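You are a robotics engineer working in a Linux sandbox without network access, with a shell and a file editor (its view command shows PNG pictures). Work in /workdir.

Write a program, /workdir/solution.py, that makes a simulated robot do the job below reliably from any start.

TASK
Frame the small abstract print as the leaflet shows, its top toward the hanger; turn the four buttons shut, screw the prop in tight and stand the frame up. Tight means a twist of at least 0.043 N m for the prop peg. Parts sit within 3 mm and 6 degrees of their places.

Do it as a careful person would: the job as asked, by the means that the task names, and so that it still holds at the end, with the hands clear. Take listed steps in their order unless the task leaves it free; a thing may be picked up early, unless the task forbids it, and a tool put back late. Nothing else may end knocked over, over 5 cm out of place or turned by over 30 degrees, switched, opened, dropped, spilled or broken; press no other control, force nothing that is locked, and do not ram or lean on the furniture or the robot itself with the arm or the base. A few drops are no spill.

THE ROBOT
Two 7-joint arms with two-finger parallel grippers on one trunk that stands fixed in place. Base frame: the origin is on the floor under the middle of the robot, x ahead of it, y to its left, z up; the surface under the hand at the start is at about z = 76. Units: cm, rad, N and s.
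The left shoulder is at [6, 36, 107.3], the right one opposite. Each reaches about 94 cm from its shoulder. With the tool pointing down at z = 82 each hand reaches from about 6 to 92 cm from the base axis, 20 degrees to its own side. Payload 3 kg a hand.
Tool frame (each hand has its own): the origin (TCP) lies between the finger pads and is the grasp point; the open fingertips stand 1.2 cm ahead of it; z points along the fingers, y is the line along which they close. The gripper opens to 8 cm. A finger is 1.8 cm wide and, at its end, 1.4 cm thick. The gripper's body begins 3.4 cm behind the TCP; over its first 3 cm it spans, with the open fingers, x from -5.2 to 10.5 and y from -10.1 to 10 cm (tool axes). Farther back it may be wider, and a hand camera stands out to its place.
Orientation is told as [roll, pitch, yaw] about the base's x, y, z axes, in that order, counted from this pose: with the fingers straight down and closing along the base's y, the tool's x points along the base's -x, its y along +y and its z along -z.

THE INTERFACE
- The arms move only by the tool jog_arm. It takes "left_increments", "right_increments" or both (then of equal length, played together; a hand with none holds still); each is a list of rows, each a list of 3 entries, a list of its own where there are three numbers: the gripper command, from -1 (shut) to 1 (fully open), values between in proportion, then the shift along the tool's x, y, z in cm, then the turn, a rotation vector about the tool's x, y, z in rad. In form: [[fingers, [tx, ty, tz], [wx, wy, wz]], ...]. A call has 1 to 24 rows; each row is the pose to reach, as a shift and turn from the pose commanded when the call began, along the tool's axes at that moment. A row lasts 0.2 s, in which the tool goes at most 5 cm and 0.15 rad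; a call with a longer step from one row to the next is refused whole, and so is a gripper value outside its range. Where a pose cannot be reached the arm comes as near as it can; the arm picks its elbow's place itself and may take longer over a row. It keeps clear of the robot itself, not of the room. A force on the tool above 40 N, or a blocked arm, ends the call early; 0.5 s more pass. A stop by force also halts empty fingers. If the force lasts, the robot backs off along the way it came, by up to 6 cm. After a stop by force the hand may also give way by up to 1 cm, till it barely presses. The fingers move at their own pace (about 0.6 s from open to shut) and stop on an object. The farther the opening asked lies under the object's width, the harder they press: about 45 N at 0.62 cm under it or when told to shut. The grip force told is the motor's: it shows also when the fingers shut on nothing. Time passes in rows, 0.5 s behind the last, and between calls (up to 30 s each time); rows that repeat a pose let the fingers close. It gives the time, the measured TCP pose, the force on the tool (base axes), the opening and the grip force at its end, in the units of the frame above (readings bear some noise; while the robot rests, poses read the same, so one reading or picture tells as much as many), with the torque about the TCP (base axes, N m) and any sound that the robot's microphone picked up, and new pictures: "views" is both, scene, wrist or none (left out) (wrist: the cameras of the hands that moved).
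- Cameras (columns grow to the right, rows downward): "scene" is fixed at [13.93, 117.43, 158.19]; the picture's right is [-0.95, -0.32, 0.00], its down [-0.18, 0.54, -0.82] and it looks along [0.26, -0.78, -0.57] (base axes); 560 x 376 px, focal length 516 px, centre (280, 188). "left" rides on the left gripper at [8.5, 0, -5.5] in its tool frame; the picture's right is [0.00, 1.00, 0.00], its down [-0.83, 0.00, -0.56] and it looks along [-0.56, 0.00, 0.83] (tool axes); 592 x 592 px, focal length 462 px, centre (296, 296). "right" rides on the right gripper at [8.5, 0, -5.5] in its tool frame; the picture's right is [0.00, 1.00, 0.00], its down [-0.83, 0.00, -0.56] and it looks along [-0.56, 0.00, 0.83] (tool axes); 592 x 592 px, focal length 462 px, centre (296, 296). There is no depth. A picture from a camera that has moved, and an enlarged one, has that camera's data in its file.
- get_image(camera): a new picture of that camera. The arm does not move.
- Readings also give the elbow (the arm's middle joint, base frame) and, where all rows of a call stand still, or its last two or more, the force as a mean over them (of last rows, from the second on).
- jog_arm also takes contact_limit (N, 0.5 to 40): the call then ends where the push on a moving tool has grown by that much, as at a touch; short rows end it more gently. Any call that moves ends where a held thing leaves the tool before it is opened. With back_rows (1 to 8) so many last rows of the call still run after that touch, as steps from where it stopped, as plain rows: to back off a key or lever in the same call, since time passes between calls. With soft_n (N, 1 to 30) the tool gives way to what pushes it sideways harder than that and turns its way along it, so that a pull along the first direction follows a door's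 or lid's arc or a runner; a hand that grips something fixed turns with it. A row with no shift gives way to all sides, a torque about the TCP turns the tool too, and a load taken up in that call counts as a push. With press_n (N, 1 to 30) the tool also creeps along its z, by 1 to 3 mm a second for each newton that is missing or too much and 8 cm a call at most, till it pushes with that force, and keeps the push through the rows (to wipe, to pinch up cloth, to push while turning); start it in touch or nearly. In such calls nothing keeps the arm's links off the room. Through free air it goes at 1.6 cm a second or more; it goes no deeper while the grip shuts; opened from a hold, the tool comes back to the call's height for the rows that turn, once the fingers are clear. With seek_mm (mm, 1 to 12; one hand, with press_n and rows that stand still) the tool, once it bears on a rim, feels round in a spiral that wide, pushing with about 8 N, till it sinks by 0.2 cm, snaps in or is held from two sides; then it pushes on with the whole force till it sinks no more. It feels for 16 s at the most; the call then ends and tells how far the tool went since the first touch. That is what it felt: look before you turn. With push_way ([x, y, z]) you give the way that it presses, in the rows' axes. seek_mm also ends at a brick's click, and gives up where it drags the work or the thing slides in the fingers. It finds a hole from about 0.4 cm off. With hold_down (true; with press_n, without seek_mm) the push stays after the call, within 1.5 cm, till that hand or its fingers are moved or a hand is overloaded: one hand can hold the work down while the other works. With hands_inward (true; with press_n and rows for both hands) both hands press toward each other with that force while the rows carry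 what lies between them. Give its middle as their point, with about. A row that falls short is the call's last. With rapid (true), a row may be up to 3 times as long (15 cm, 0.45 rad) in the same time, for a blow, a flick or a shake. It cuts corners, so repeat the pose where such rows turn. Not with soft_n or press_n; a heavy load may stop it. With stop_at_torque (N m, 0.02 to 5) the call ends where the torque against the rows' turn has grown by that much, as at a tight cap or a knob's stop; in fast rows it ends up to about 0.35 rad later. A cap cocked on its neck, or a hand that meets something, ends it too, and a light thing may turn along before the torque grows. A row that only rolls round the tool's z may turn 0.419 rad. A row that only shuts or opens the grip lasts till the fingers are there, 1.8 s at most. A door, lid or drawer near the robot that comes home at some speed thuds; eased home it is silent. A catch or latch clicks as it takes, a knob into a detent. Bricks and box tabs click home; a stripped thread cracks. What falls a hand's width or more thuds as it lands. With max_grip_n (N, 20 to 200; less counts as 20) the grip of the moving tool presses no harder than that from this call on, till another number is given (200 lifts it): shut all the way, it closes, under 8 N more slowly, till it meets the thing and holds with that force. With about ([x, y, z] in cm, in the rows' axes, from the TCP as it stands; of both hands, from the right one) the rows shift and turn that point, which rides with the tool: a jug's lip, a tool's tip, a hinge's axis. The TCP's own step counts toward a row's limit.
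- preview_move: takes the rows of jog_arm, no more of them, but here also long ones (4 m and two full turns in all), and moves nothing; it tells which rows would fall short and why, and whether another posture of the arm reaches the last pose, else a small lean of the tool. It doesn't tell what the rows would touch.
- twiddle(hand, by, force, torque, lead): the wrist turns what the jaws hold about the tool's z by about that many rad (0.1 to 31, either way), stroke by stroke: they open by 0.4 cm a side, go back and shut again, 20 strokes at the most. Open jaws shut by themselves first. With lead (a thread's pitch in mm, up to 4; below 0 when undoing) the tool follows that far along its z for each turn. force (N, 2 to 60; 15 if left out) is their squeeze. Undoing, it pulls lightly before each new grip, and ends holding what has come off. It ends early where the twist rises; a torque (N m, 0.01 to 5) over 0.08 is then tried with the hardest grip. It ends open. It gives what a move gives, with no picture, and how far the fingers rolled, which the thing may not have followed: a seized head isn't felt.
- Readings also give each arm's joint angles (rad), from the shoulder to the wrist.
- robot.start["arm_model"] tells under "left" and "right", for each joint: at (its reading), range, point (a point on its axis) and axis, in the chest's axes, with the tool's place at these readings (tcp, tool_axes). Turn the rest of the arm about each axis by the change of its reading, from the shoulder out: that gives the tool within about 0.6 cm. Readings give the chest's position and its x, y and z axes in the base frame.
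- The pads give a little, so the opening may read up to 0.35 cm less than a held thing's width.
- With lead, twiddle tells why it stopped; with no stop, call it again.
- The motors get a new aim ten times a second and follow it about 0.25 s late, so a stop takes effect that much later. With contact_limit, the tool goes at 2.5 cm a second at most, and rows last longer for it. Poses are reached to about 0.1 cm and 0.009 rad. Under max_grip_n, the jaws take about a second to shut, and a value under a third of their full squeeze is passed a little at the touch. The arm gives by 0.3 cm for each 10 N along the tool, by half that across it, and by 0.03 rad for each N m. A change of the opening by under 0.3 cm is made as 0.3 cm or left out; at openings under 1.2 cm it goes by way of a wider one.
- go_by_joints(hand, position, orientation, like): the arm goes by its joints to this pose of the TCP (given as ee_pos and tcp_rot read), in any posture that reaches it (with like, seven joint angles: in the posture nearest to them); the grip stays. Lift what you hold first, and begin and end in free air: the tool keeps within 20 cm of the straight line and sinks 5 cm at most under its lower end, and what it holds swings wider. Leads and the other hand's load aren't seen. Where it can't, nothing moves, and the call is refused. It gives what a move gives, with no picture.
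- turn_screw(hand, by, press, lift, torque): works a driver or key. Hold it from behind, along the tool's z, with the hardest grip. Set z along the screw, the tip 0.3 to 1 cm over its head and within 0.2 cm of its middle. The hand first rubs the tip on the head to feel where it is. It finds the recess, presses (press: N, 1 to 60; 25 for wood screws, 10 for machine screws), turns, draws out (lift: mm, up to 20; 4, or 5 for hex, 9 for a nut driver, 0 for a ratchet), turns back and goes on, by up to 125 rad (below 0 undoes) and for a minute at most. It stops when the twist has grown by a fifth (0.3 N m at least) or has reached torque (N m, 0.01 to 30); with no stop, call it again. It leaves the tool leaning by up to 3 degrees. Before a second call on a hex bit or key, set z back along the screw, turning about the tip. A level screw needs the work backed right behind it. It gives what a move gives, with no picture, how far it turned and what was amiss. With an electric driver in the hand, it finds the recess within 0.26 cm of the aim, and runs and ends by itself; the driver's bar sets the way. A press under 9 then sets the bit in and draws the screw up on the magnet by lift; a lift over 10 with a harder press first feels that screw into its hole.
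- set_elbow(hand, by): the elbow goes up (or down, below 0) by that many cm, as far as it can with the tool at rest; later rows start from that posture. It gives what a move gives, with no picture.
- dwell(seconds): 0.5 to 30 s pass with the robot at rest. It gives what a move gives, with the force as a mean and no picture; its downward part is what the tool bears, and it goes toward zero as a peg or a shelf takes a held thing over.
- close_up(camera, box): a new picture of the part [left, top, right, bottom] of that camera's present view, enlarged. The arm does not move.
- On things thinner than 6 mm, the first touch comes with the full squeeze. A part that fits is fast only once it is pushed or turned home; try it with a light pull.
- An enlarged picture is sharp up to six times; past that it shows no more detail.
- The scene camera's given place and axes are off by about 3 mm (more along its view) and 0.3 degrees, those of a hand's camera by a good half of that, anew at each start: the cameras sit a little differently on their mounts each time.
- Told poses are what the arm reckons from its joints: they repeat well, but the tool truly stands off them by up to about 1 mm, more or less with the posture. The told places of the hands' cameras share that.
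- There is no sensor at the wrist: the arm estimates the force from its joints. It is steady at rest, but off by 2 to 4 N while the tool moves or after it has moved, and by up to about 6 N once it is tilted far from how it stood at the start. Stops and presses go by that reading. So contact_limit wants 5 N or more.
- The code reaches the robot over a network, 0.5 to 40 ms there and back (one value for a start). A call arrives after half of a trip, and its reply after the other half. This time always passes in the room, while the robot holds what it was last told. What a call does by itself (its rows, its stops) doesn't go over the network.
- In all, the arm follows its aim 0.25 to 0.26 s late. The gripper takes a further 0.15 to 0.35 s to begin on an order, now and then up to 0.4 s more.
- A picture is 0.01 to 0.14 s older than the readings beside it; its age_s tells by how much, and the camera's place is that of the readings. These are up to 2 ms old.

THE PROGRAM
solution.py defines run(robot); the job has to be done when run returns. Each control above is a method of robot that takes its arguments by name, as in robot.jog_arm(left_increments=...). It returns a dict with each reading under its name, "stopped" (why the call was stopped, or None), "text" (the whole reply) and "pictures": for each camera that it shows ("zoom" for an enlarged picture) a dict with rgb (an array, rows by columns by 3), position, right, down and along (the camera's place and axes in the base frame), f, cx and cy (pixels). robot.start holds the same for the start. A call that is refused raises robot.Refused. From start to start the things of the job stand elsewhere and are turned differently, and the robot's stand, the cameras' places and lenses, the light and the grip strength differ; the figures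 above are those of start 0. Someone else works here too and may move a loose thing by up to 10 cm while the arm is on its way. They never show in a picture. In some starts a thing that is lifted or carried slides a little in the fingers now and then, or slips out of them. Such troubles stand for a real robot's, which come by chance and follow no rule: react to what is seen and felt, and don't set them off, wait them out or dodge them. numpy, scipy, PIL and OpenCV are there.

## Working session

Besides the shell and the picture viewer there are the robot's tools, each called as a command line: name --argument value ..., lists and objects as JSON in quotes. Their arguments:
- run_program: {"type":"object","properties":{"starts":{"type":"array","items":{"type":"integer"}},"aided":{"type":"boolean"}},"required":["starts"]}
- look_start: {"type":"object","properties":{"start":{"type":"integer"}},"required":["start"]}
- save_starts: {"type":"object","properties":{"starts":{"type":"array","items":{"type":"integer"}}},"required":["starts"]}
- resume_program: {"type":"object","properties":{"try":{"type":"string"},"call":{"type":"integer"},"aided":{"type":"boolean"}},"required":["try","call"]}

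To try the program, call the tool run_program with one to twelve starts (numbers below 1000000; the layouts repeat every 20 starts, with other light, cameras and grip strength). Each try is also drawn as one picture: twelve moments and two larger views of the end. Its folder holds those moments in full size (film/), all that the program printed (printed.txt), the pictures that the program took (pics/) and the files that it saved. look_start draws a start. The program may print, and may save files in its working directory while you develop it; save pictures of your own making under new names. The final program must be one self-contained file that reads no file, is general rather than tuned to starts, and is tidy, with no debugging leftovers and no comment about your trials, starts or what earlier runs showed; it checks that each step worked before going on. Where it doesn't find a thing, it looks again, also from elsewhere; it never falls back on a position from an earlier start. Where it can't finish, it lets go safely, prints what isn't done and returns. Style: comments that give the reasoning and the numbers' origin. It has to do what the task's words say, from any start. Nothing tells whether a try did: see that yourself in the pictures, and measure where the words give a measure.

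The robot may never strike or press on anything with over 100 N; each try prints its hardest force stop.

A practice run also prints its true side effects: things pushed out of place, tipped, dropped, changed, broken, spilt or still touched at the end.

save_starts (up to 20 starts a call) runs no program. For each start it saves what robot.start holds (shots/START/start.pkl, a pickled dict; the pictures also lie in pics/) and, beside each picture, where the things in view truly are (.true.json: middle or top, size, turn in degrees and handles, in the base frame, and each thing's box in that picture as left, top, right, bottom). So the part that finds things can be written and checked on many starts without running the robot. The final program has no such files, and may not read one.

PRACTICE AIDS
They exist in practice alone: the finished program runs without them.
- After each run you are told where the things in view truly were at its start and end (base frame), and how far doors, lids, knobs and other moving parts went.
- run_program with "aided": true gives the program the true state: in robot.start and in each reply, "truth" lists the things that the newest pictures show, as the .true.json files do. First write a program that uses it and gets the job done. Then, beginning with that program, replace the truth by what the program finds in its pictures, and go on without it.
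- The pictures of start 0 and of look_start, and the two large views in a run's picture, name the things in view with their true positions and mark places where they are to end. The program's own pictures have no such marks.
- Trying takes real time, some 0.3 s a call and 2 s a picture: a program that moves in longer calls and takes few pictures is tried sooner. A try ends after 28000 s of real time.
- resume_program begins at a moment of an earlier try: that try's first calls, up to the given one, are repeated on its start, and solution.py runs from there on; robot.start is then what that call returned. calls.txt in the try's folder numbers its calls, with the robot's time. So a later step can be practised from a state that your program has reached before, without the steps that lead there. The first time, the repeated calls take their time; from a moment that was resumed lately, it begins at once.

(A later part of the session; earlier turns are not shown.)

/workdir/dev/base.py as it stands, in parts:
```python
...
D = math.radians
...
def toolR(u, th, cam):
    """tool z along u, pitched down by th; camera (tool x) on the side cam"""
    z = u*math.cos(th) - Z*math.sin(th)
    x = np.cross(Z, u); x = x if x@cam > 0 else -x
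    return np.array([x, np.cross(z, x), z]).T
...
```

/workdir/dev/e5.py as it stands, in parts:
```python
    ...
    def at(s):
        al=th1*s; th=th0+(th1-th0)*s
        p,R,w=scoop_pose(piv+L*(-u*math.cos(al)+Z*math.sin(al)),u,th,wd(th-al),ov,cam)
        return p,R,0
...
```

```bash
cd /workdir; cat dev/mont.py; python3 dev/mont.py /tmp/m1.png 2 0 1 runs/002_start0/leafz0.png runs/002_start0/leafz1.png runs/002_start0/leafz2.png runs/002_start0/leafz3.png; python3 dev/mont.py /tmp/m2.png 3 0 0.8 runs/002_start0/frame.png runs/002_start0/paneboard.png runs/002_start0/printboard.png runs/002_start0/framez0.png runs/003_start0/fr_corner.png runs/003_start0/mount_corner.png
```

```text
import sys,cv2,numpy as np
# usage: mont.py out cols rot(0/1) scale files...
out,cols,r,sc=sys.argv[1],int(sys.argv[2]),int(sys.argv[3]),float(sys.argv[4])
ims=[]
import os
for f in sys.argv[5:]:
    i=cv2.imread(f)
    if r: i=i[::-1,::-1].copy()
    if sc!=1: i=cv2.resize(i,None,fx=sc,fy=sc,interpolation=cv2.INTER_AREA if sc<1 else cv2.INTER_CUBIC)
    cv2.putText(i,'/'.join(f.split('/')[-2:])[-34:],(4,14),0,0.45,(0,255,255),1)
    ims.append(i)
h=max(i.shape[0] for i in ims);w=max(i.shape[1] for i in ims)
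ims=[cv2.copyMakeBorder(i,0,h-i.shape[0],0,w-i.shape[1],0) for i in ims]
while len(ims)%cols: ims.append(np.zeros_like(ims[0]))
cv2.imwrite(out,np.vstack([np.hstack(ims[k:k+cols]) for k in range(0,len(ims),cols)]))
```

View /tmp/m1.png

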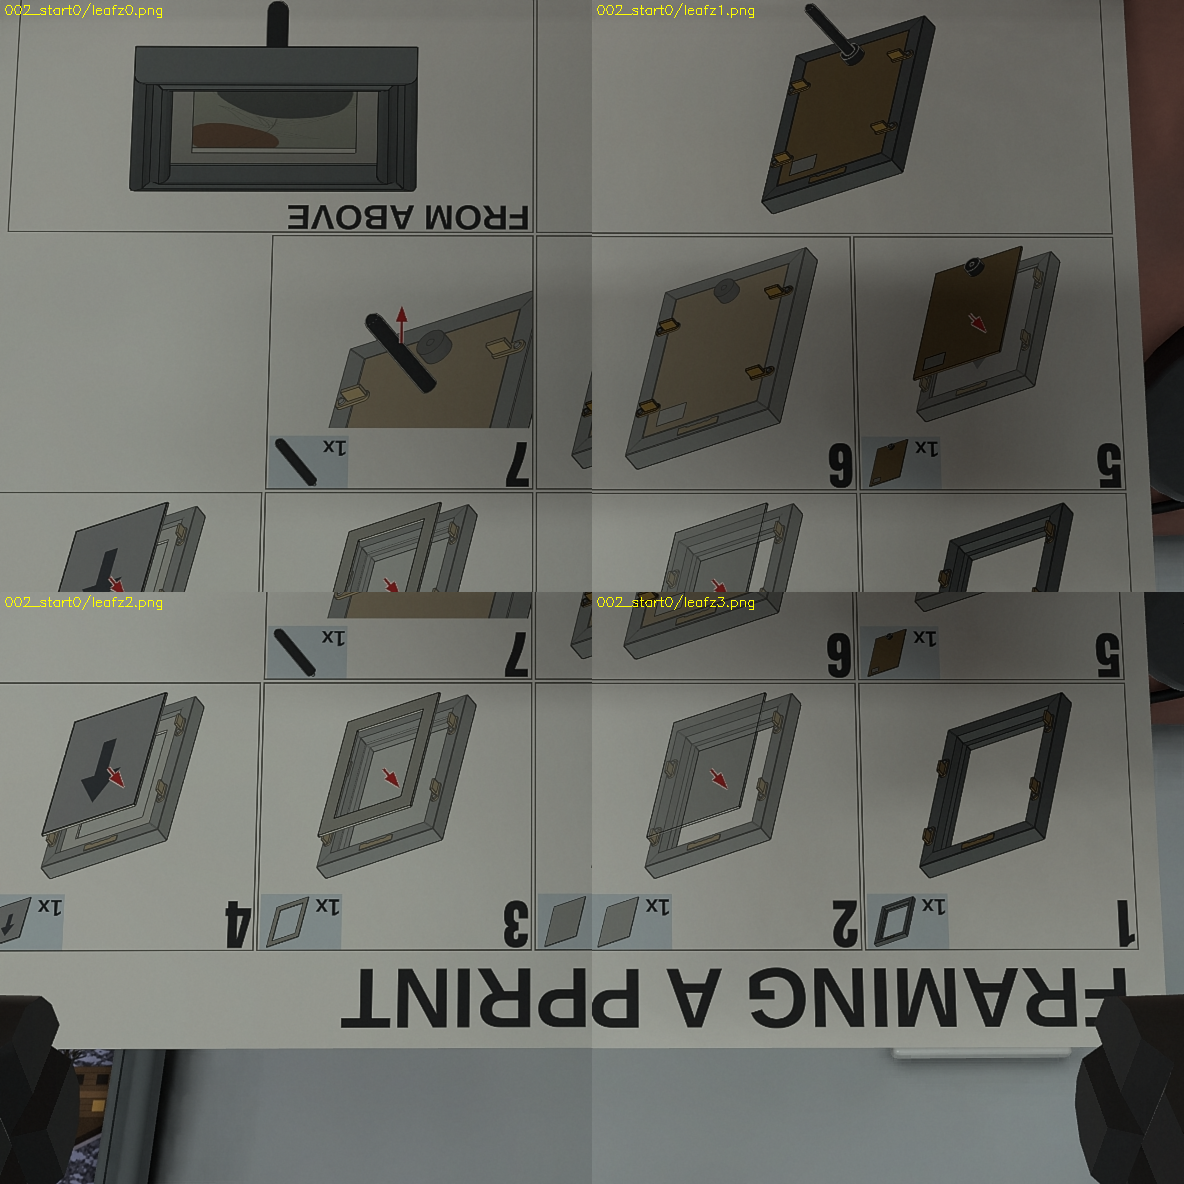

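View /tmp/m2.png

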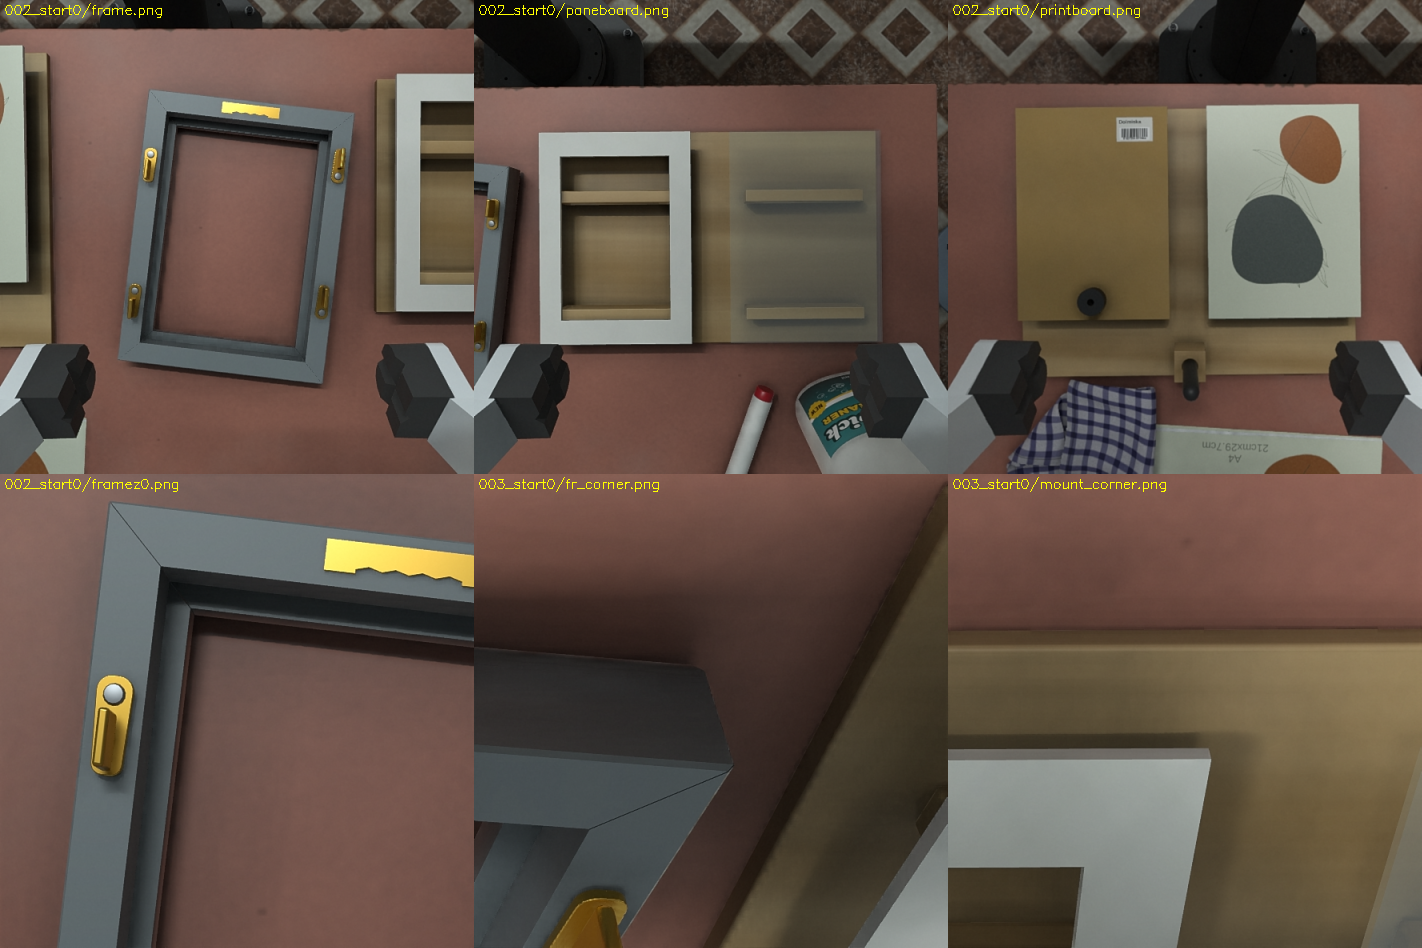

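```bash
cd /workdir; python3 dev/mont.py /tmp/m1.png 5 0 0.62 $(for i in $(seq 0 19); do echo shots/$i/pics/000_scene.png; done)
```

```text
(no output)
```

View /tmp/m1.png

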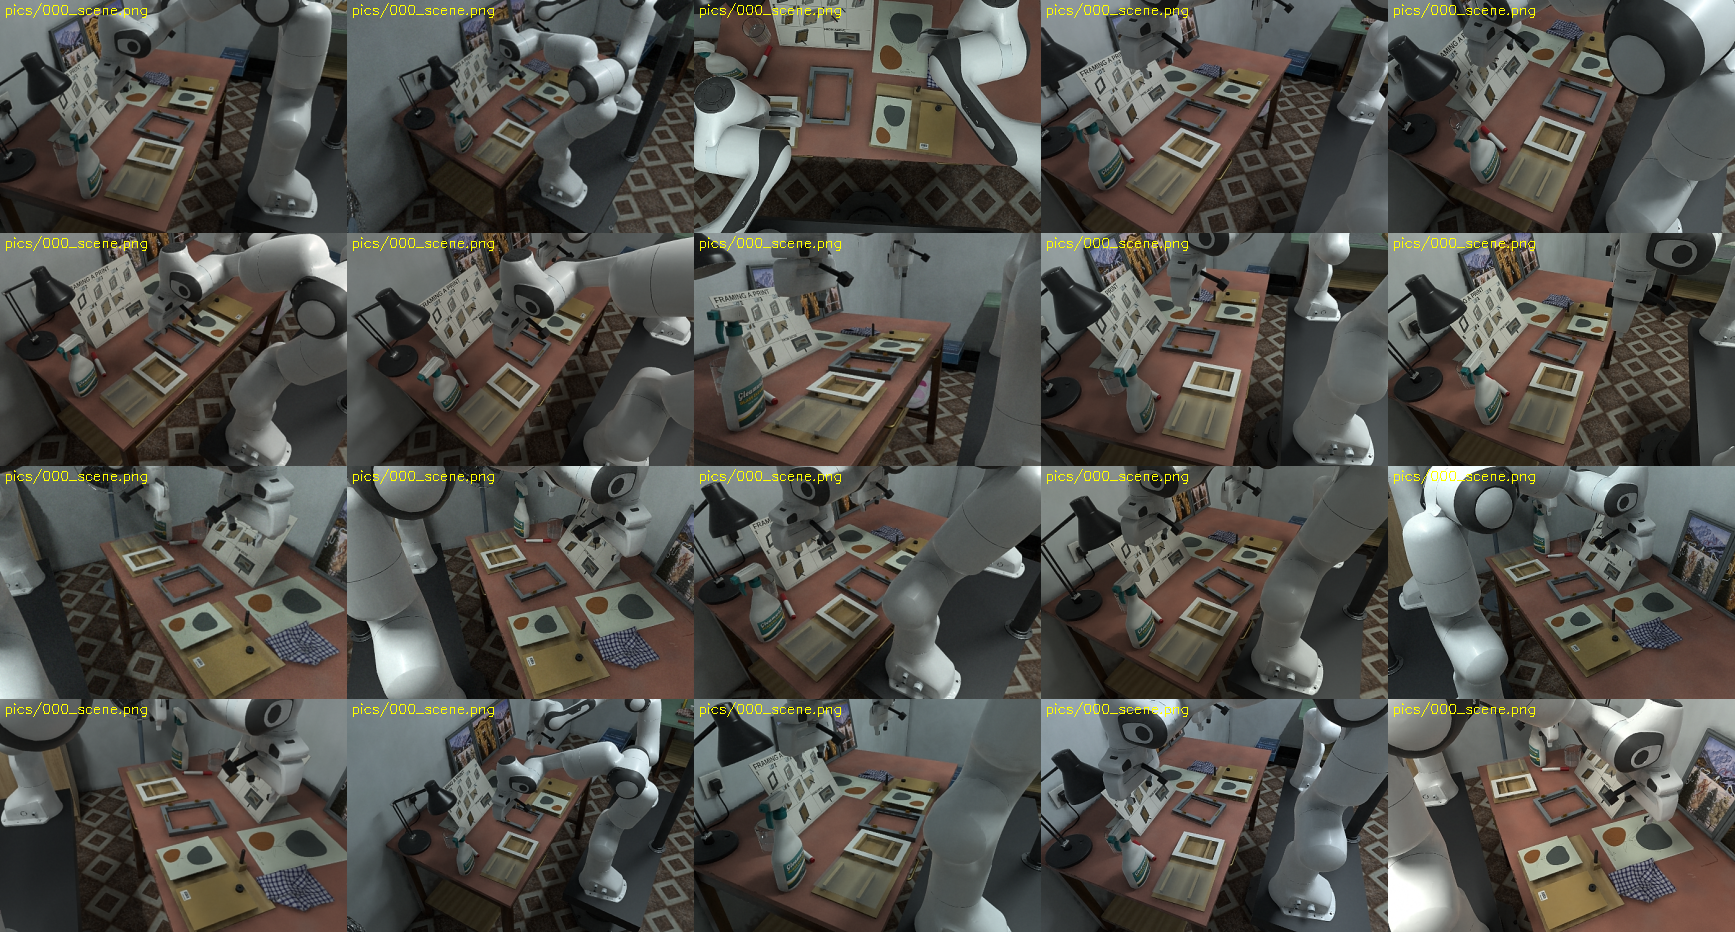

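```bash
cd /workdir; python3 - <<'E'
import pickle,json,glob,numpy as np
s=pickle.load(open('shots/0/start.pkl','rb'))
print([k for k in s])
print(json.dumps(s['arm_model']['left']))
print(json.dumps(s['arm_model']['right']))
import collections
L={}
for i in range(20):
    T={}
    for f in glob.glob(f'shots/{i}/pics/*.true.json'):
        for t in json.load(open(f))['things']: T[t['name']]=t
    L[i]=T
    def g(n): 
        t=T.get(n); return '%5.1f,%5.1f,%4d'%(t['centre'][0],t['centre'][1],t.get('yaw',0)) if t else ' '*16
    s=pickle.load(open(f'shots/{i}/start.pkl','rb'))
    print('%2d'%i,'F',g('small photo frame'),'P',g('small pane'),'Pr',g('small abstract print'),'B',g('small backing board'),'S',g('spray bottle'),'z',T.get('small photo frame',{}).get('foot_top_z'),s['chest position'])
pickle.dump(L,open('dev/layouts.pkl','wb'))
print(collections.Counter(n for T in L.values() for n in T))
for n,t in L[14].items():
    if any(w in n for w in('lamp','leaflet','tumbler','table')): print(n,{k:v for k,v in t.items() if k!='box'})
E
```

```text
['stopped', 'text', 'clock', 'left_ee_pos', 'left_tcp_rot', 'left_ft_force', 'left_torque', 'left_opening', 'left_finger_force', 'left_joint angles', 'left_elbow', 'right_ee_pos', 'right_tcp_rot', 'right_ft_force', 'right_torque', 'right_opening', 'right_finger_force', 'right_joint angles', 'right_elbow', 'chest position', 'chest axes', 'pictures', 'arm_model']
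{"at": [0.02356, 0.03438, 0.00052, 2.1663, 0.00105, 0.94003, 0.02513], "range": [[-2.86234, 2.86234], [-1.72788, 1.72788], [-2.86234, 2.86234], [0.10472, 3.03687], [-2.86234, 2.86234], [-0.57596, 3.12414], [-3.64774, 2.07694]], "point": [[6.0, 36.0, 0.0], [6.0, 36.0, 0.0], [7.08, 35.97, 31.58], [15.33, 35.77, 31.3], [51.21, 34.91, 15.35], [51.21, 34.91, 15.35], [60.01, 34.69, 4.65]], "axis": [[0.0, 0.0, -1.0], [0.0236, 0.9997, 0.0], [-0.0343, 0.0008, -0.9994], [0.0242, 0.9997, 0.0], [-0.8079, 0.0196, 0.589], [0.0236, 0.9997, -0.0009], [-0.0008, 0.0009, 1.0]], "slides": [false, false, false, false, false, false, false], "tcp": [60.02, 34.68, -5.35], "tool_axes": [[-1.0, -0.0015, -0.0008], [-0.0015, 1.0, -0.0009], [0.0008, -0.0009, -1.0]]}
{"at": [0.32027, 0.3728, 0.07487, 1.73224, -0.03176, 1.03795, 0.40579], "range": [[-2.86234, 2.86234], [-1.72788, 1.72788], [-2.86234, 2.86234], [0.10472, 3.03687], [-2.86234, 2.86234], [-0.57596, 3.12414], [-3.64774, 2.07694]], "point": [[6.0, -36.0, 0.0], [6.0, -36.0, 0.0], [16.92, -32.38, 29.43], [24.0, -29.38, 26.43], [58.34, -14.9, 14.02], [58.34, -14.9, 14.02], [66.42, -11.43, 3.32]], "axis": [[0.0, 0.0, 1.0], [-0.3148, 0.9491, 0.0], [0.3457, 0.1147, 0.9313], [-0.38, 0.9246, 0.0272], [0.7912, 0.3402, -0.5082], [-0.3951, 0.9187, -0.0001], [-0.0001, -0.0002, -1.0]], "slides": [false, false, false, false, false, false, false], "tcp": [66.42, -11.43, -6.68], "tool_axes": [[-1.0, -0.0004, 0.0001], [-0.0004, 1.0, -0.0002], [-0.0001, -0.0002, -1.0]]}
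 0 F  51.3, 15.6,  83 P  48.0, 50.0, -90 Pr  45.9, -6.7, -89 B  46.1,-22.7,  91 S  63.0, 55.0, -80 z [76.0, 78.3] [-0.0, -0.01, 107.3]
 1 F  43.1,  6.0,  80 P  36.3, 40.7, -88 Pr  37.0,-13.8, -89 B  37.3,-29.8,  91 S  53.0, 45.0, -80 z [76.0, 78.3] [0.01, 0.01, 107.31]
 2 F  61.2, 18.2,  89 P  50.4, 51.7, -89 Pr  52.3, -4.7, -95 B  50.9,-20.7,  85 S  68.0, 55.0, -80 z [76.0, 78.3] [0.01, -0.01, 107.29]
 3 F  65.6,  4.6,  91 P  57.3, 38.8, -92 Pr  57.2,-18.0, -90 B  57.3,-34.0,  90 S  73.0, 45.0, -80 z [76.0, 78.3] [-0.01, 0.0, 107.29]
 4 F  38.6,  1.2, -89 P  37.7, 37.0, -89 Pr  37.3,-18.6, -89 B  37.7,-34.5,  92 S  53.0, 40.0, -80 z [76.0, 78.3] [-0.0, -0.0, 107.29]
 5 F  53.0, 20.0,  90 P  46.0, 53.1, -92 Pr  46.3,  2.5, -88 B  47.0,-13.5,  92 S  63.0, 60.0, -80 z [76.0, 78.3] [-0.01, 0.01, 107.31]
 6 F  54.9, 15.7,  89 P  47.5, 51.9, -95 Pr  46.5, -3.6, -89 B  46.7,-19.6,  91 S                  z [76.0, 78.3] [-0.01, 0.01, 107.28]
 7 F  50.4,  4.3,  94 P  47.3, 40.3, -89 Pr  46.0,-13.0, -90 B  46.1,-29.0,  90 S  63.0, 45.0, -80 z [76.0, 78.3] [-0.0, 0.01, 107.32]
 8 F  55.7,  5.1, -89 P  41.5, 41.6, -91 Pr  40.8,-18.6, -89 B  41.2,-34.6,  91 S  58.0, 45.0, -80 z [76.0, 78.3] [-0.01, -0.01, 107.31]
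 9 F  74.2,  5.7,  87 P  66.0, 40.4, -85 Pr  66.4,-13.5, -87 B  67.4,-29.4,  93 S                  z [76.0, 78.3] [0.01, 0.01, 107.31]
10 F  59.8,  1.5,  92 P  52.7, 38.2, -90 Pr  51.1,-19.2, -89 B  51.4,-35.2,  91 S  68.0, 40.0, -80 z [76.0, 78.3] [-0.01, -0.01, 107.28]
11 F  50.0,  1.7,  97 P  41.0, 36.7, -87 Pr  41.3,-21.6, -92 B  40.7,-37.6,  88 S  58.0, 40.0, -80 z [76.0, 78.3] [0.0, 0.01, 107.29]
12 F  37.4, 17.0,  89 P  32.2, 51.1, -90 Pr  31.0, -4.3, -92 B  30.4,-20.3,  88 S  48.0, 55.0, -80 z [76.0, 78.3] [-0.0, -0.0, 107.29]
13 F  35.8, 12.1,  75 P  32.1, 48.4, -91 Pr  31.6,-12.6, -90 B  31.5,-28.6,  90 S  48.0, 50.0, -80 z [76.0, 78.3] [0.01, 0.0, 107.31]
14 F  60.7,  6.4, -95 P  45.9, 43.0, -87 Pr  47.1,-14.9, -89 B  47.5,-30.9,  91 S  63.0, 45.0, -80 z [76.0, 78.3] [0.02, -0.02, 107.31]
15 F  59.3,  9.7,  85 P  52.0, 45.3, -88 Pr  51.0,-10.4, -87 B  51.9,-26.3,  93 S  68.0, 50.0, -80 z [76.0, 78.3] [-0.0, 0.03, 107.29]
16 F  56.0, 17.3,  90 P  45.9, 53.1, -87 Pr  45.7,  0.1, -89 B  45.9,-15.9,  91 S  63.0, 60.0, -80 z [76.0, 78.3] [-0.01, -0.01, 107.29]
17 F  31.9,  1.5, -87 P  30.7, 35.1, -91 Pr  31.9,-16.0, -92 B  31.4,-31.9,  88 S  48.0, 40.0, -80 z [76.0, 78.3] [0.01, 0.02, 107.31]
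18 F  51.8,  8.5,  82 P  41.0, 47.9, -86 Pr  40.9,-11.2, -89 B  41.3,-27.2,  91 S  58.0, 50.0, -80 z [76.0, 78.3] [0.02, 0.01, 107.3]
19 F  52.1,  3.8, -84 P  37.2, 38.2, -95 Pr  36.5,-20.3, -90 B  36.6,-36.3,  90 S  53.0, 40.0, -80 z [76.0, 78.3] [-0.01, -0.0, 107.31]
Counter({'small photo frame': 20, 'small pane': 20, 'window mount': 20, 'small abstract print': 20, 'small backing board': 20, 'prop peg': 20, 'spray bottle': 18, 'spray bottle trigger': 17, 'pane board': 16, 'print board': 16, 'lower right turn button': 14, 'dry-wipe marker': 14, 'lower left turn button': 14, 'checked cloth': 13, 'upper right turn button': 13, 'marker cap': 12, 'upper left turn button': 12, 'sand abstract print': 10, 'kitten print': 10, 'rust abstract print': 7, 'tumbler': 6, 'framing leaflet': 2, 'left table drawer': 2, 'right table drawer': 1, 'desk lamp': 1})
tumbler {'name': 'tumbler', 'centre': [78.0, 36.0, 80.6], 'size': [8.0, 7.8, 9.2], 'yaw': -90.0, 'tilt': 0, 'foot_top_z': [76.0, 85.2]}
```

```bash
cd /workdir; cat > dev/kin.py <<'E'
import pickle, numpy as np, math
from scipy.spatial.transform import Rotation as Rot
exec(open('/workdir/dev/base.py').read())
S0=pickle.load(open('/workdir/shots/0/start.pkl','rb'))
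def rodr(a,t):
    K=np.array([[0,-a[2],a[1]],[a[2],0,-a[0]],[-a[1],a[0],0]]); return np.eye(3)+math.sin(t)*K+(1-math.cos(t))*K@K
class Arm:
    def __init__(s,h,S=S0):
        m=S['arm_model'][h]; s.at=np.array(m['at']); s.rg=np.array(m['range']); s.pt=np.array(m['point'])+S['chest position']
        s.ax=np.array(m['axis']); s.ax/=np.linalg.norm(s.ax,axis=1)[:,None]; s.tcp=np.array(m['tcp'])+S['chest position']; s.R=np.array(m['tool_axes']).T
    def fk(s,q):
        R=np.eye(3); t=np.zeros(3); P=[];A=[]
        for i in range(7):
            p=R@s.pt[i]+t; a=R@s.ax[i]; P.append(p);A.append(a)
            Q=rodr(a,q[i]-s.at[i]); R=Q@R; t=Q@(t-p)+p
        return R@s.tcp+t, R@s.R, np.array(P), np.array(A)
    def ik(s,p,R,q,it=60,ref=None):
        q=np.array(q,float)
        for _ in range(it):
            p1,R1,P,A=s.fk(q)
            e=np.r_[(p-p1)/30, Rot.from_matrix(R@R1.T).as_rotvec()]
            if np.linalg.norm(e)<1e-3 and ref is None: break
            J=np.vstack([np.cross(A,p1-P).T/30, A.T])
            Ji=J.T@np.linalg.inv(J@J.T+1e-3*np.eye(6))
            dq=Ji@e
            if ref is not None: dq+= (np.eye(7)-Ji@J)@(ref-q)*0.2
            n=np.abs(dq).max(); q=np.clip(q+dq*min(1,0.4/max(n,1e-9)),s.rg[:,0],s.rg[:,1])
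        p1,R1,_,_=s.fk(q)
        return q, np.linalg.norm(p-p1)+30*np.linalg.norm(Rot.from_matrix(R@R1.T).as_rotvec())
    def margin(s,q): return np.minimum(q-s.rg[:,0],s.rg[:,1]-q).min()
    def best(s,p,R,n=12,seed=0):
        rng=np.random.default_rng(seed); out=[]
        for k in range(n):
            q0=np.array([rng.uniform(-1,1),rng.uniform(-.3,.8),rng.uniform(-1,1),2,rng.uniform(-1,1),1,rng.uniform(-3.4,1.9)])
            q,e=s.ik(p,R,q0)
            if e<0.2: out.append((s.margin(q),q))
        return sorted(out,key=lambda a:-a[0])
AL,AR=Arm('left'),Arm('right')
L=pickle.load(open('/workdir/dev/layouts.pkl','rb'))
E
cat > /tmp/k1.py <<'E'
exec(open('/workdir/dev/kin.py').read())
np.set_printoptions(precision=2,suppress=True,linewidth=200)
def show(A,p,R,cam):
    q0=np.array([0,0.1,0,2.1,0,1,0 if cam==0 else (2 if cam==1 else -3.2)])
    out=[]
    for q7 in (0,1.9,-3.2):
        q0[6]=q7; q,e=A.ik(p,R,q0,it=80,ref=q0*[1,1,1,1,1,1,0]+[0,0,0,0,0,0,q7*0.5-0.4])
        if e<0.3: out.append((round(A.margin(q),2),round(q[6],2)))
    return sorted(set(out))[::-1][:1]
for i in (17,13,12,4,8,0,5,10,3,9):
    T=L[i]; f=np.array(T['small photo frame']['centre']); pr=np.array(T['small abstract print']['centre'])
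    s='%2d'%i
    for A,n in((AL,'L'),(AR,'R')):
        s+=' |'+n
        for cam in(-X,X): s+=' pk'+str(show(A,pr+[0,6.3,0],toolR(-Y,D(68),cam),0))
        for cam in(-X,X): s+=' pl'+str(show(A,f+[0,3,8.5],toolR(-Y,D(42),cam),0))
        for cam in(-X,X): s+=' pr'+str(show(A,f+[0,-3,8.5],toolR(Y,D(42),cam),0))
    print(s.replace('np.float64','').replace('[((','(').replace('))]',')').replace('), (',','))
E
python3 /tmp/k1.py
```

```text
17 |L pk(0.48,0.33) pk(0.46,-2.1) pl(0.3,-1.14) pl(0.08,2.0) pr(0.75,1.33) pr(1.09,-1.69) |R pk(0.46,1.32) pk(0.47,-1.73) pl(0.76,1.32) pl(1.13,-1.75) pr(0.37,-1.14) pr(0.09,1.99)
13 |L pk(0.42,0.77) pk(0.42,-2.11) pl(0.21,-1.12) pl(0.06,2.02) pr(0.79,1.28) pr(0.81,-1.78) |R pk(0.54,1.34) pk(0.55,-1.7) pl(0.81,1.25) pl(0.81,-1.87) pr(0.7,-1.02) pr(0.09,1.99)
12 |L pk(0.52,-0.77) pk(0.44,1.6) pl(0.22,-1.12) pl(0.06,2.02) pr(0.69,1.27) pr(0.7,-1.83) |R pk(0.76,1.31) pk(0.78,-1.64) pl(0.51,1.14) pl(0.51,-1.99) pr(0.86,-0.93) pr(0.08,1.99)
 4 |L pk(0.61,0.35) pk(0.58,-2.16) pl(0.45,-1.05) pl(0.0,2.08) pr(0.85,1.23) pr(1.12,-1.85) |R pk(0.51,1.22) pk(0.52,-1.83) pl(0.86,1.22) pl(1.07,-1.85) pr(0.5,-1.04) pr(0.0,2.08)
 8 |L pk(0.67,0.34) pk(0.64,-2.21) pl(0.83,-0.78) pl(0.68,-2.88) pr(0.93,0.99) pr(0.93,-2.13) |R pk(0.59,1.16) pk(0.61,-1.88) pl(0.59,0.9) pl(0.59,-2.18) pr(0.98,-0.68) pr(0.67,-2.73)
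 0 |L pk(0.68,0.04) pk(0.64,-2.42) pl(0.62,-0.94) pl[] pr(1.03,1.04) pr(1.09,-2.0) |R pk(1.0,1.04) pk(1.03,-1.89) pl[] pl[] pr(0.86,-0.61) pr(0.58,-2.51)
 5 |L pk(0.56,-0.2) pk(0.53,-2.54) pl(0.66,-0.93) pl[] pr(1.03,1.05) pr(1.04,-2.04) |R pk(0.99,1.06) pk(0.98,-1.97) pl[] pl[] pr(0.69,-0.19) pr(0.62,-2.55)
10 |L pk(0.86,0.34) pk(0.83,-2.39) pl(1.0,-0.66) pl(0.67,-2.92) pr(0.72,0.88) pr(0.72,-2.19) |R pk(0.85,0.98) pk(0.87,-2.04) pl(0.6,0.85) pl(0.6,-2.24) pr(1.04,-0.62) pr(0.67,-2.88)
 3 |L pk(0.93,0.32) pk(0.86,-2.49) pl(1.07,-0.56) pl(0.53,-3.12) pr(0.6,0.76) pr(0.61,-2.33) |R pk(1.07,0.88) pk(1.09,-2.13) pl[] pl[] pr(0.96,-0.41) pr(0.65,-3.0)
 9 |L pk(0.81,0.25) pk(0.75,-2.66) pl(0.87,-0.38) pl(0.36,-3.29) pr[] pr[] |R pk(0.87,0.76) pk(0.86,-2.35) pl[] pl[] pr(0.75,-0.21) pr(0.51,-3.14)
```

```bash
cd /workdir; ls runs/010_start8/pics | head -30; cat runs/010_start8/pics/$(ls runs/010_start8/pics | grep json | sed -n 3p); echo; head -c 1500 runs/010_start8/calls.txt; python3 - <<'E'
import pickle
L=pickle.load(open('/workdir/dev/layouts.pkl','rb'))
for i,T in L.items():
    for n,t in T.items():
        if any(w in n for w in('lamp','leaflet')): print(i,n,{k:v for k,v in t.items() if k!='box'})
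E
python3 dev/mont.py /tmp/m2.png 3 0 0.8 runs/003_start0/pane_front.png runs/003_start0/pb_side.png runs/003_start0/boss_side.png runs/003_start0/peg_side.png runs/003_start0/hand_side.png runs/003_start0/fing_side.png
```

```text
000_left.json
000_left.png
000_right.json
000_right.png
000_scene.json
000_scene.png
008_left.json
008_left.png
010_left.json
010_left.png
013_left.json
013_left.png
016_left.json
016_left.png
018_left.json
018_left.png
020_left.json
020_left.png
023_left.json
023_left.png
026_left.json
026_left.png
029_left.json
029_left.png
{"position": [26.64, 82.07, 142.44], "right": [-0.9707, -0.2402, 0.0], "down": [-0.157, 0.6347, -0.7566], "along": [0.1817, -0.7345, -0.6538], "f": 397.5, "cx": 280.0, "cy": 188.0, "age_s": 0.103}
1 1.8 s jog_arm
2 4.8 s jog_arm
3 6.9 s jog_arm
4 7.8 s jog_arm
5 9.2 s jog_arm
6 9.9 s jog_arm
7 9.9 s get_image
8 10.9 s jog_arm
9 10.9 s get_image
10 12.0 s jog_arm
11 12.1 s get_image
12 17.6 s jog_arm
13 17.6 s get_image
14 19.5 s jog_arm
15 19.5 s get_image
16 21.4 s jog_arm
17 21.4 s get_image
18 23.2 s jog_arm
19 23.2 s get_image
20 24.4 s jog_arm
21 26.1 s jog_arm
22 26.1 s get_image
23 36.7 s dwell
24 36.7 s get_image
4 framing leaflet {'name': 'framing leaflet', 'centre': [75.0, 6.8, 88.4], 'size': [35.0, 18.3, 24.8], 'yaw': -90.0, 'tilt': 0, 'foot_top_z': [76.0, 100.8]}
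11 framing leaflet {'name': 'framing leaflet', 'centre': [80.1, 6.2, 88.4], 'size': [35.0, 18.3, 24.8], 'yaw': -91.0, 'tilt': 0, 'foot_top_z': [76.0, 100.8]}
18 desk lamp {'name': 'desk lamp', 'centre': [81.6, 47.5, 98.8], 'size': [17.0, 37.4, 45.6], 'yaw': -78.0, 'tilt': 0, 'foot_top_z': [76.0, 121.6]}
```

View /tmp/m2.png

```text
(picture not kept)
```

```bash
cd /workdir; mkdir -p src; cat > src/a_core.py <<'E'
import math

import cv2
import numpy as np
from scipy.optimize import least_squares
from scipy.spatial.transform import Rotation

# Lengths are in cm and angles in rad, in the base frame unless said otherwise.
X, Y, Z = np.eye(3)
deg = math.radians
DOWN = np.diag([-1.0, 1.0, -1.0])            # tool axes at roll = pitch = yaw = 0
CAMERA_AT = np.array([8.5, 0.0, -5.5])       # hand camera in the tool frame
CAMERA_AXES = np.array([[0, 1, 0], [-0.8274, 0, -0.5616], [-0.5616, 0, 0.8274]]).T
TIP = 1.2                                    # the fingertips stand this far ahead of the TCP


class Trouble(Exception):
    """A step did not work; the message says which."""


def unit(v):
    return np.asarray(v, float) / np.linalg.norm(v)


def turn(axis, angle):
    return Rotation.from_rotvec(unit(axis) * angle).as_matrix()


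def rotvec(R):
    return Rotation.from_matrix(R).as_rotvec()


def wrap(angle, period=2 * math.pi):
    return (angle + period / 2) % period - period / 2


class Pose:
    """A rigid placement: origin p, axes in the columns of R."""

    def __init__(self, p, R=np.eye(3)):
        self.p, self.R = np.array(p, float), np.array(R, float)

    def __call__(self, points):
        return np.asarray(points, float) @ self.R.T + self.p

    def __mul__(self, other):
        return Pose(self(other.p), self.R @ other.R)

    def inv(self):
        return Pose(-self.R.T @ self.p, self.R.T)

    def shifted(self, d):
        return Pose(self.p + d, self.R)

    def turned(self, axis, angle, about):
        Q = turn(axis, angle)
        return Pose(about + Q @ (self.p - about), Q @ self.R)

    @property
    def yaw(self):
        return math.atan2(self.R[1, 0], self.R[0, 0])


def nudge(v):
    """The pose of a shift v[:3] and a rotation vector v[3:]."""
    return Pose(v[:3], Rotation.from_rotvec(v[3:]).as_matrix())


def level(x, y, z, yaw):
    return Pose([x, y, z], turn(Z, yaw))


class Hand:
    """One arm with its gripper and camera."""

    def __init__(self, cell, name):
        self.cell, self.name = cell, name
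        self.side = 1 if name == "left" else -1
        self.asked = self.read("opening")
        self.mount_error = Pose([0, 0, 0])   # true camera in the told camera's axes

    def read(self, key):
        return self.cell.last[f"{self.name}_{key}"]

    @property
    def pose(self):
        return Pose(self.read("ee_pos"), Rotation.from_euler("xyz", self.read("tcp_rot")).as_matrix() @ DOWN)

    def rows(self, poses, openings=None):
        here = self.pose.inv()
        openings = [self.asked] * len(poses) if openings is None else openings
        return [[float(np.clip(w / 4 - 1, -1, 1)), (here * q).p.tolist(), rotvec((here * q).R).tolist()]
                for q, w in zip(poses, openings)]

    def follow(self, poses, openings=None, **options):
        """Go through the poses, one row each. Returns why the arm stopped early, or None."""
        for i in range(0, len(poses), 24):
            part = None if openings is None else openings[i:i + 24]
            reply = self.cell.call("jog_arm", **{f"{self.name}_increments": self.rows(poses[i:i + 24], part)}, **options)
            if part is not None:
                self.asked = part[-1]
            if reply["stopped"]:
                return reply["stopped"]
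        return None

    def move(self, goal, step=4.0, **options):
        return self.follow(line(self.pose, goal, step), **options)

    def jaws(self, opening, **options):
        return self.follow([self.pose], [opening], **options)


def line(a, b, step):
    """Poses from a (left out) to b, in steps that a row allows (5 cm, 0.15 rad)."""
    w = rotvec(b.R @ a.R.T)
    n = max(1, math.ceil(np.linalg.norm(b.p - a.p) / step), math.ceil(np.linalg.norm(w) / 0.13))
    return [Pose(a.p + (b.p - a.p) * s, Rotation.from_rotvec(w * s).as_matrix() @ a.R) for s in np.arange(1, n + 1) / n]


class Cell:
    """The robot and its newest readings."""

    def __init__(self, robot):
        self.robot, self.last = robot, robot.start
        self.left, self.right = Hand(self, "left"), Hand(self, "right")

    def call(self, name, **arguments):
        reply = getattr(self.robot, name)(**arguments)
        if "left_ee_pos" in reply:
            self.last = reply
        return reply


def camera_pose(eye, target, down=X):
    """The tool pose that puts its camera at eye, looking at target, with the picture's down toward `down`."""
    along = unit(np.subtract(target, eye))
    down = unit(down - along * (down @ along))
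    R = np.array([np.cross(down, along), down, along]).T @ CAMERA_AXES.T
    return Pose(np.asarray(eye) - R @ CAMERA_AT, R)
E
cat > dev/d1.py <<'E'
import pickle
def run(robot):
    c=Cell(robot); L,Rr=c.left,c.right; data={}; T={}
    def shot(h,name):
        o=robot.get_image(camera=h.name); p=o['pictures'][h.name]
        for t in o.get('truth',[]): T[t['name']]=t
        data[name]=dict(p,hand=h.name,tool=(h.pose.p,h.pose.R),q=h.read('joint angles'))
    def go(h,g):
        s=h.move(g); e=(g.inv()*h.pose)
        if s or np.linalg.norm(e.p)>0.3: print('short',h.name,s,e.p.round(2))
    SL=camera_pose([30,33,128],[53,33,78]); SR=camera_pose([30,-17,128],[53,-17,78])
    go(Rr,camera_pose([30,-30,128],[53,-30,78])); go(L,SL); go(Rr,SR); shot(L,'sl'); shot(Rr,'sr')
    def over(n):
        p=np.array(T[n]['centre']); return camera_pose([np.clip(p[0]-2,32,52),p[1],112],p)
    for n,k in(('small backing board','backing'),('small abstract print','print')):
        go(Rr,over(n)); shot(Rr,k)
    go(L,camera_pose([30,45,128],[53,45,78]))
    go(Rr,over('small photo frame')); shot(Rr,'frameR')
    f=np.array(T['small photo frame']['centre'])
    def calib(h):
        for k,yaw in enumerate((-80,0,80)):
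            u=turn(Z,deg(yaw))@X
            go(h,camera_pose(f-u*17+Z*31,f,u)); shot(h,'cal%s%d'%(h.name[0],k))
        go(h,over('small photo frame'))
    calib(Rr)
    go(Rr,camera_pose([30,-35,128],[53,-35,78]))
    go(L,over('small photo frame')); shot(L,'frameL')
    calib(L)
    for n,k in(('window mount','mount'),('small pane','pane')):
        go(L,over(n).shifted(Z*3*(k=='pane'))); shot(L,k)
    p=np.array(T['small pane']['centre'])
    go(L,camera_pose([np.clip(p[0]-14,28,52),p[1]-14,112],p)); shot(L,'pane2')
    data['truth']=T
    pickle.dump(data,open('data.pkl','wb'))
E
cat src/a_core.py dev/d1.py > solution.py
```

```text
(no output)
```

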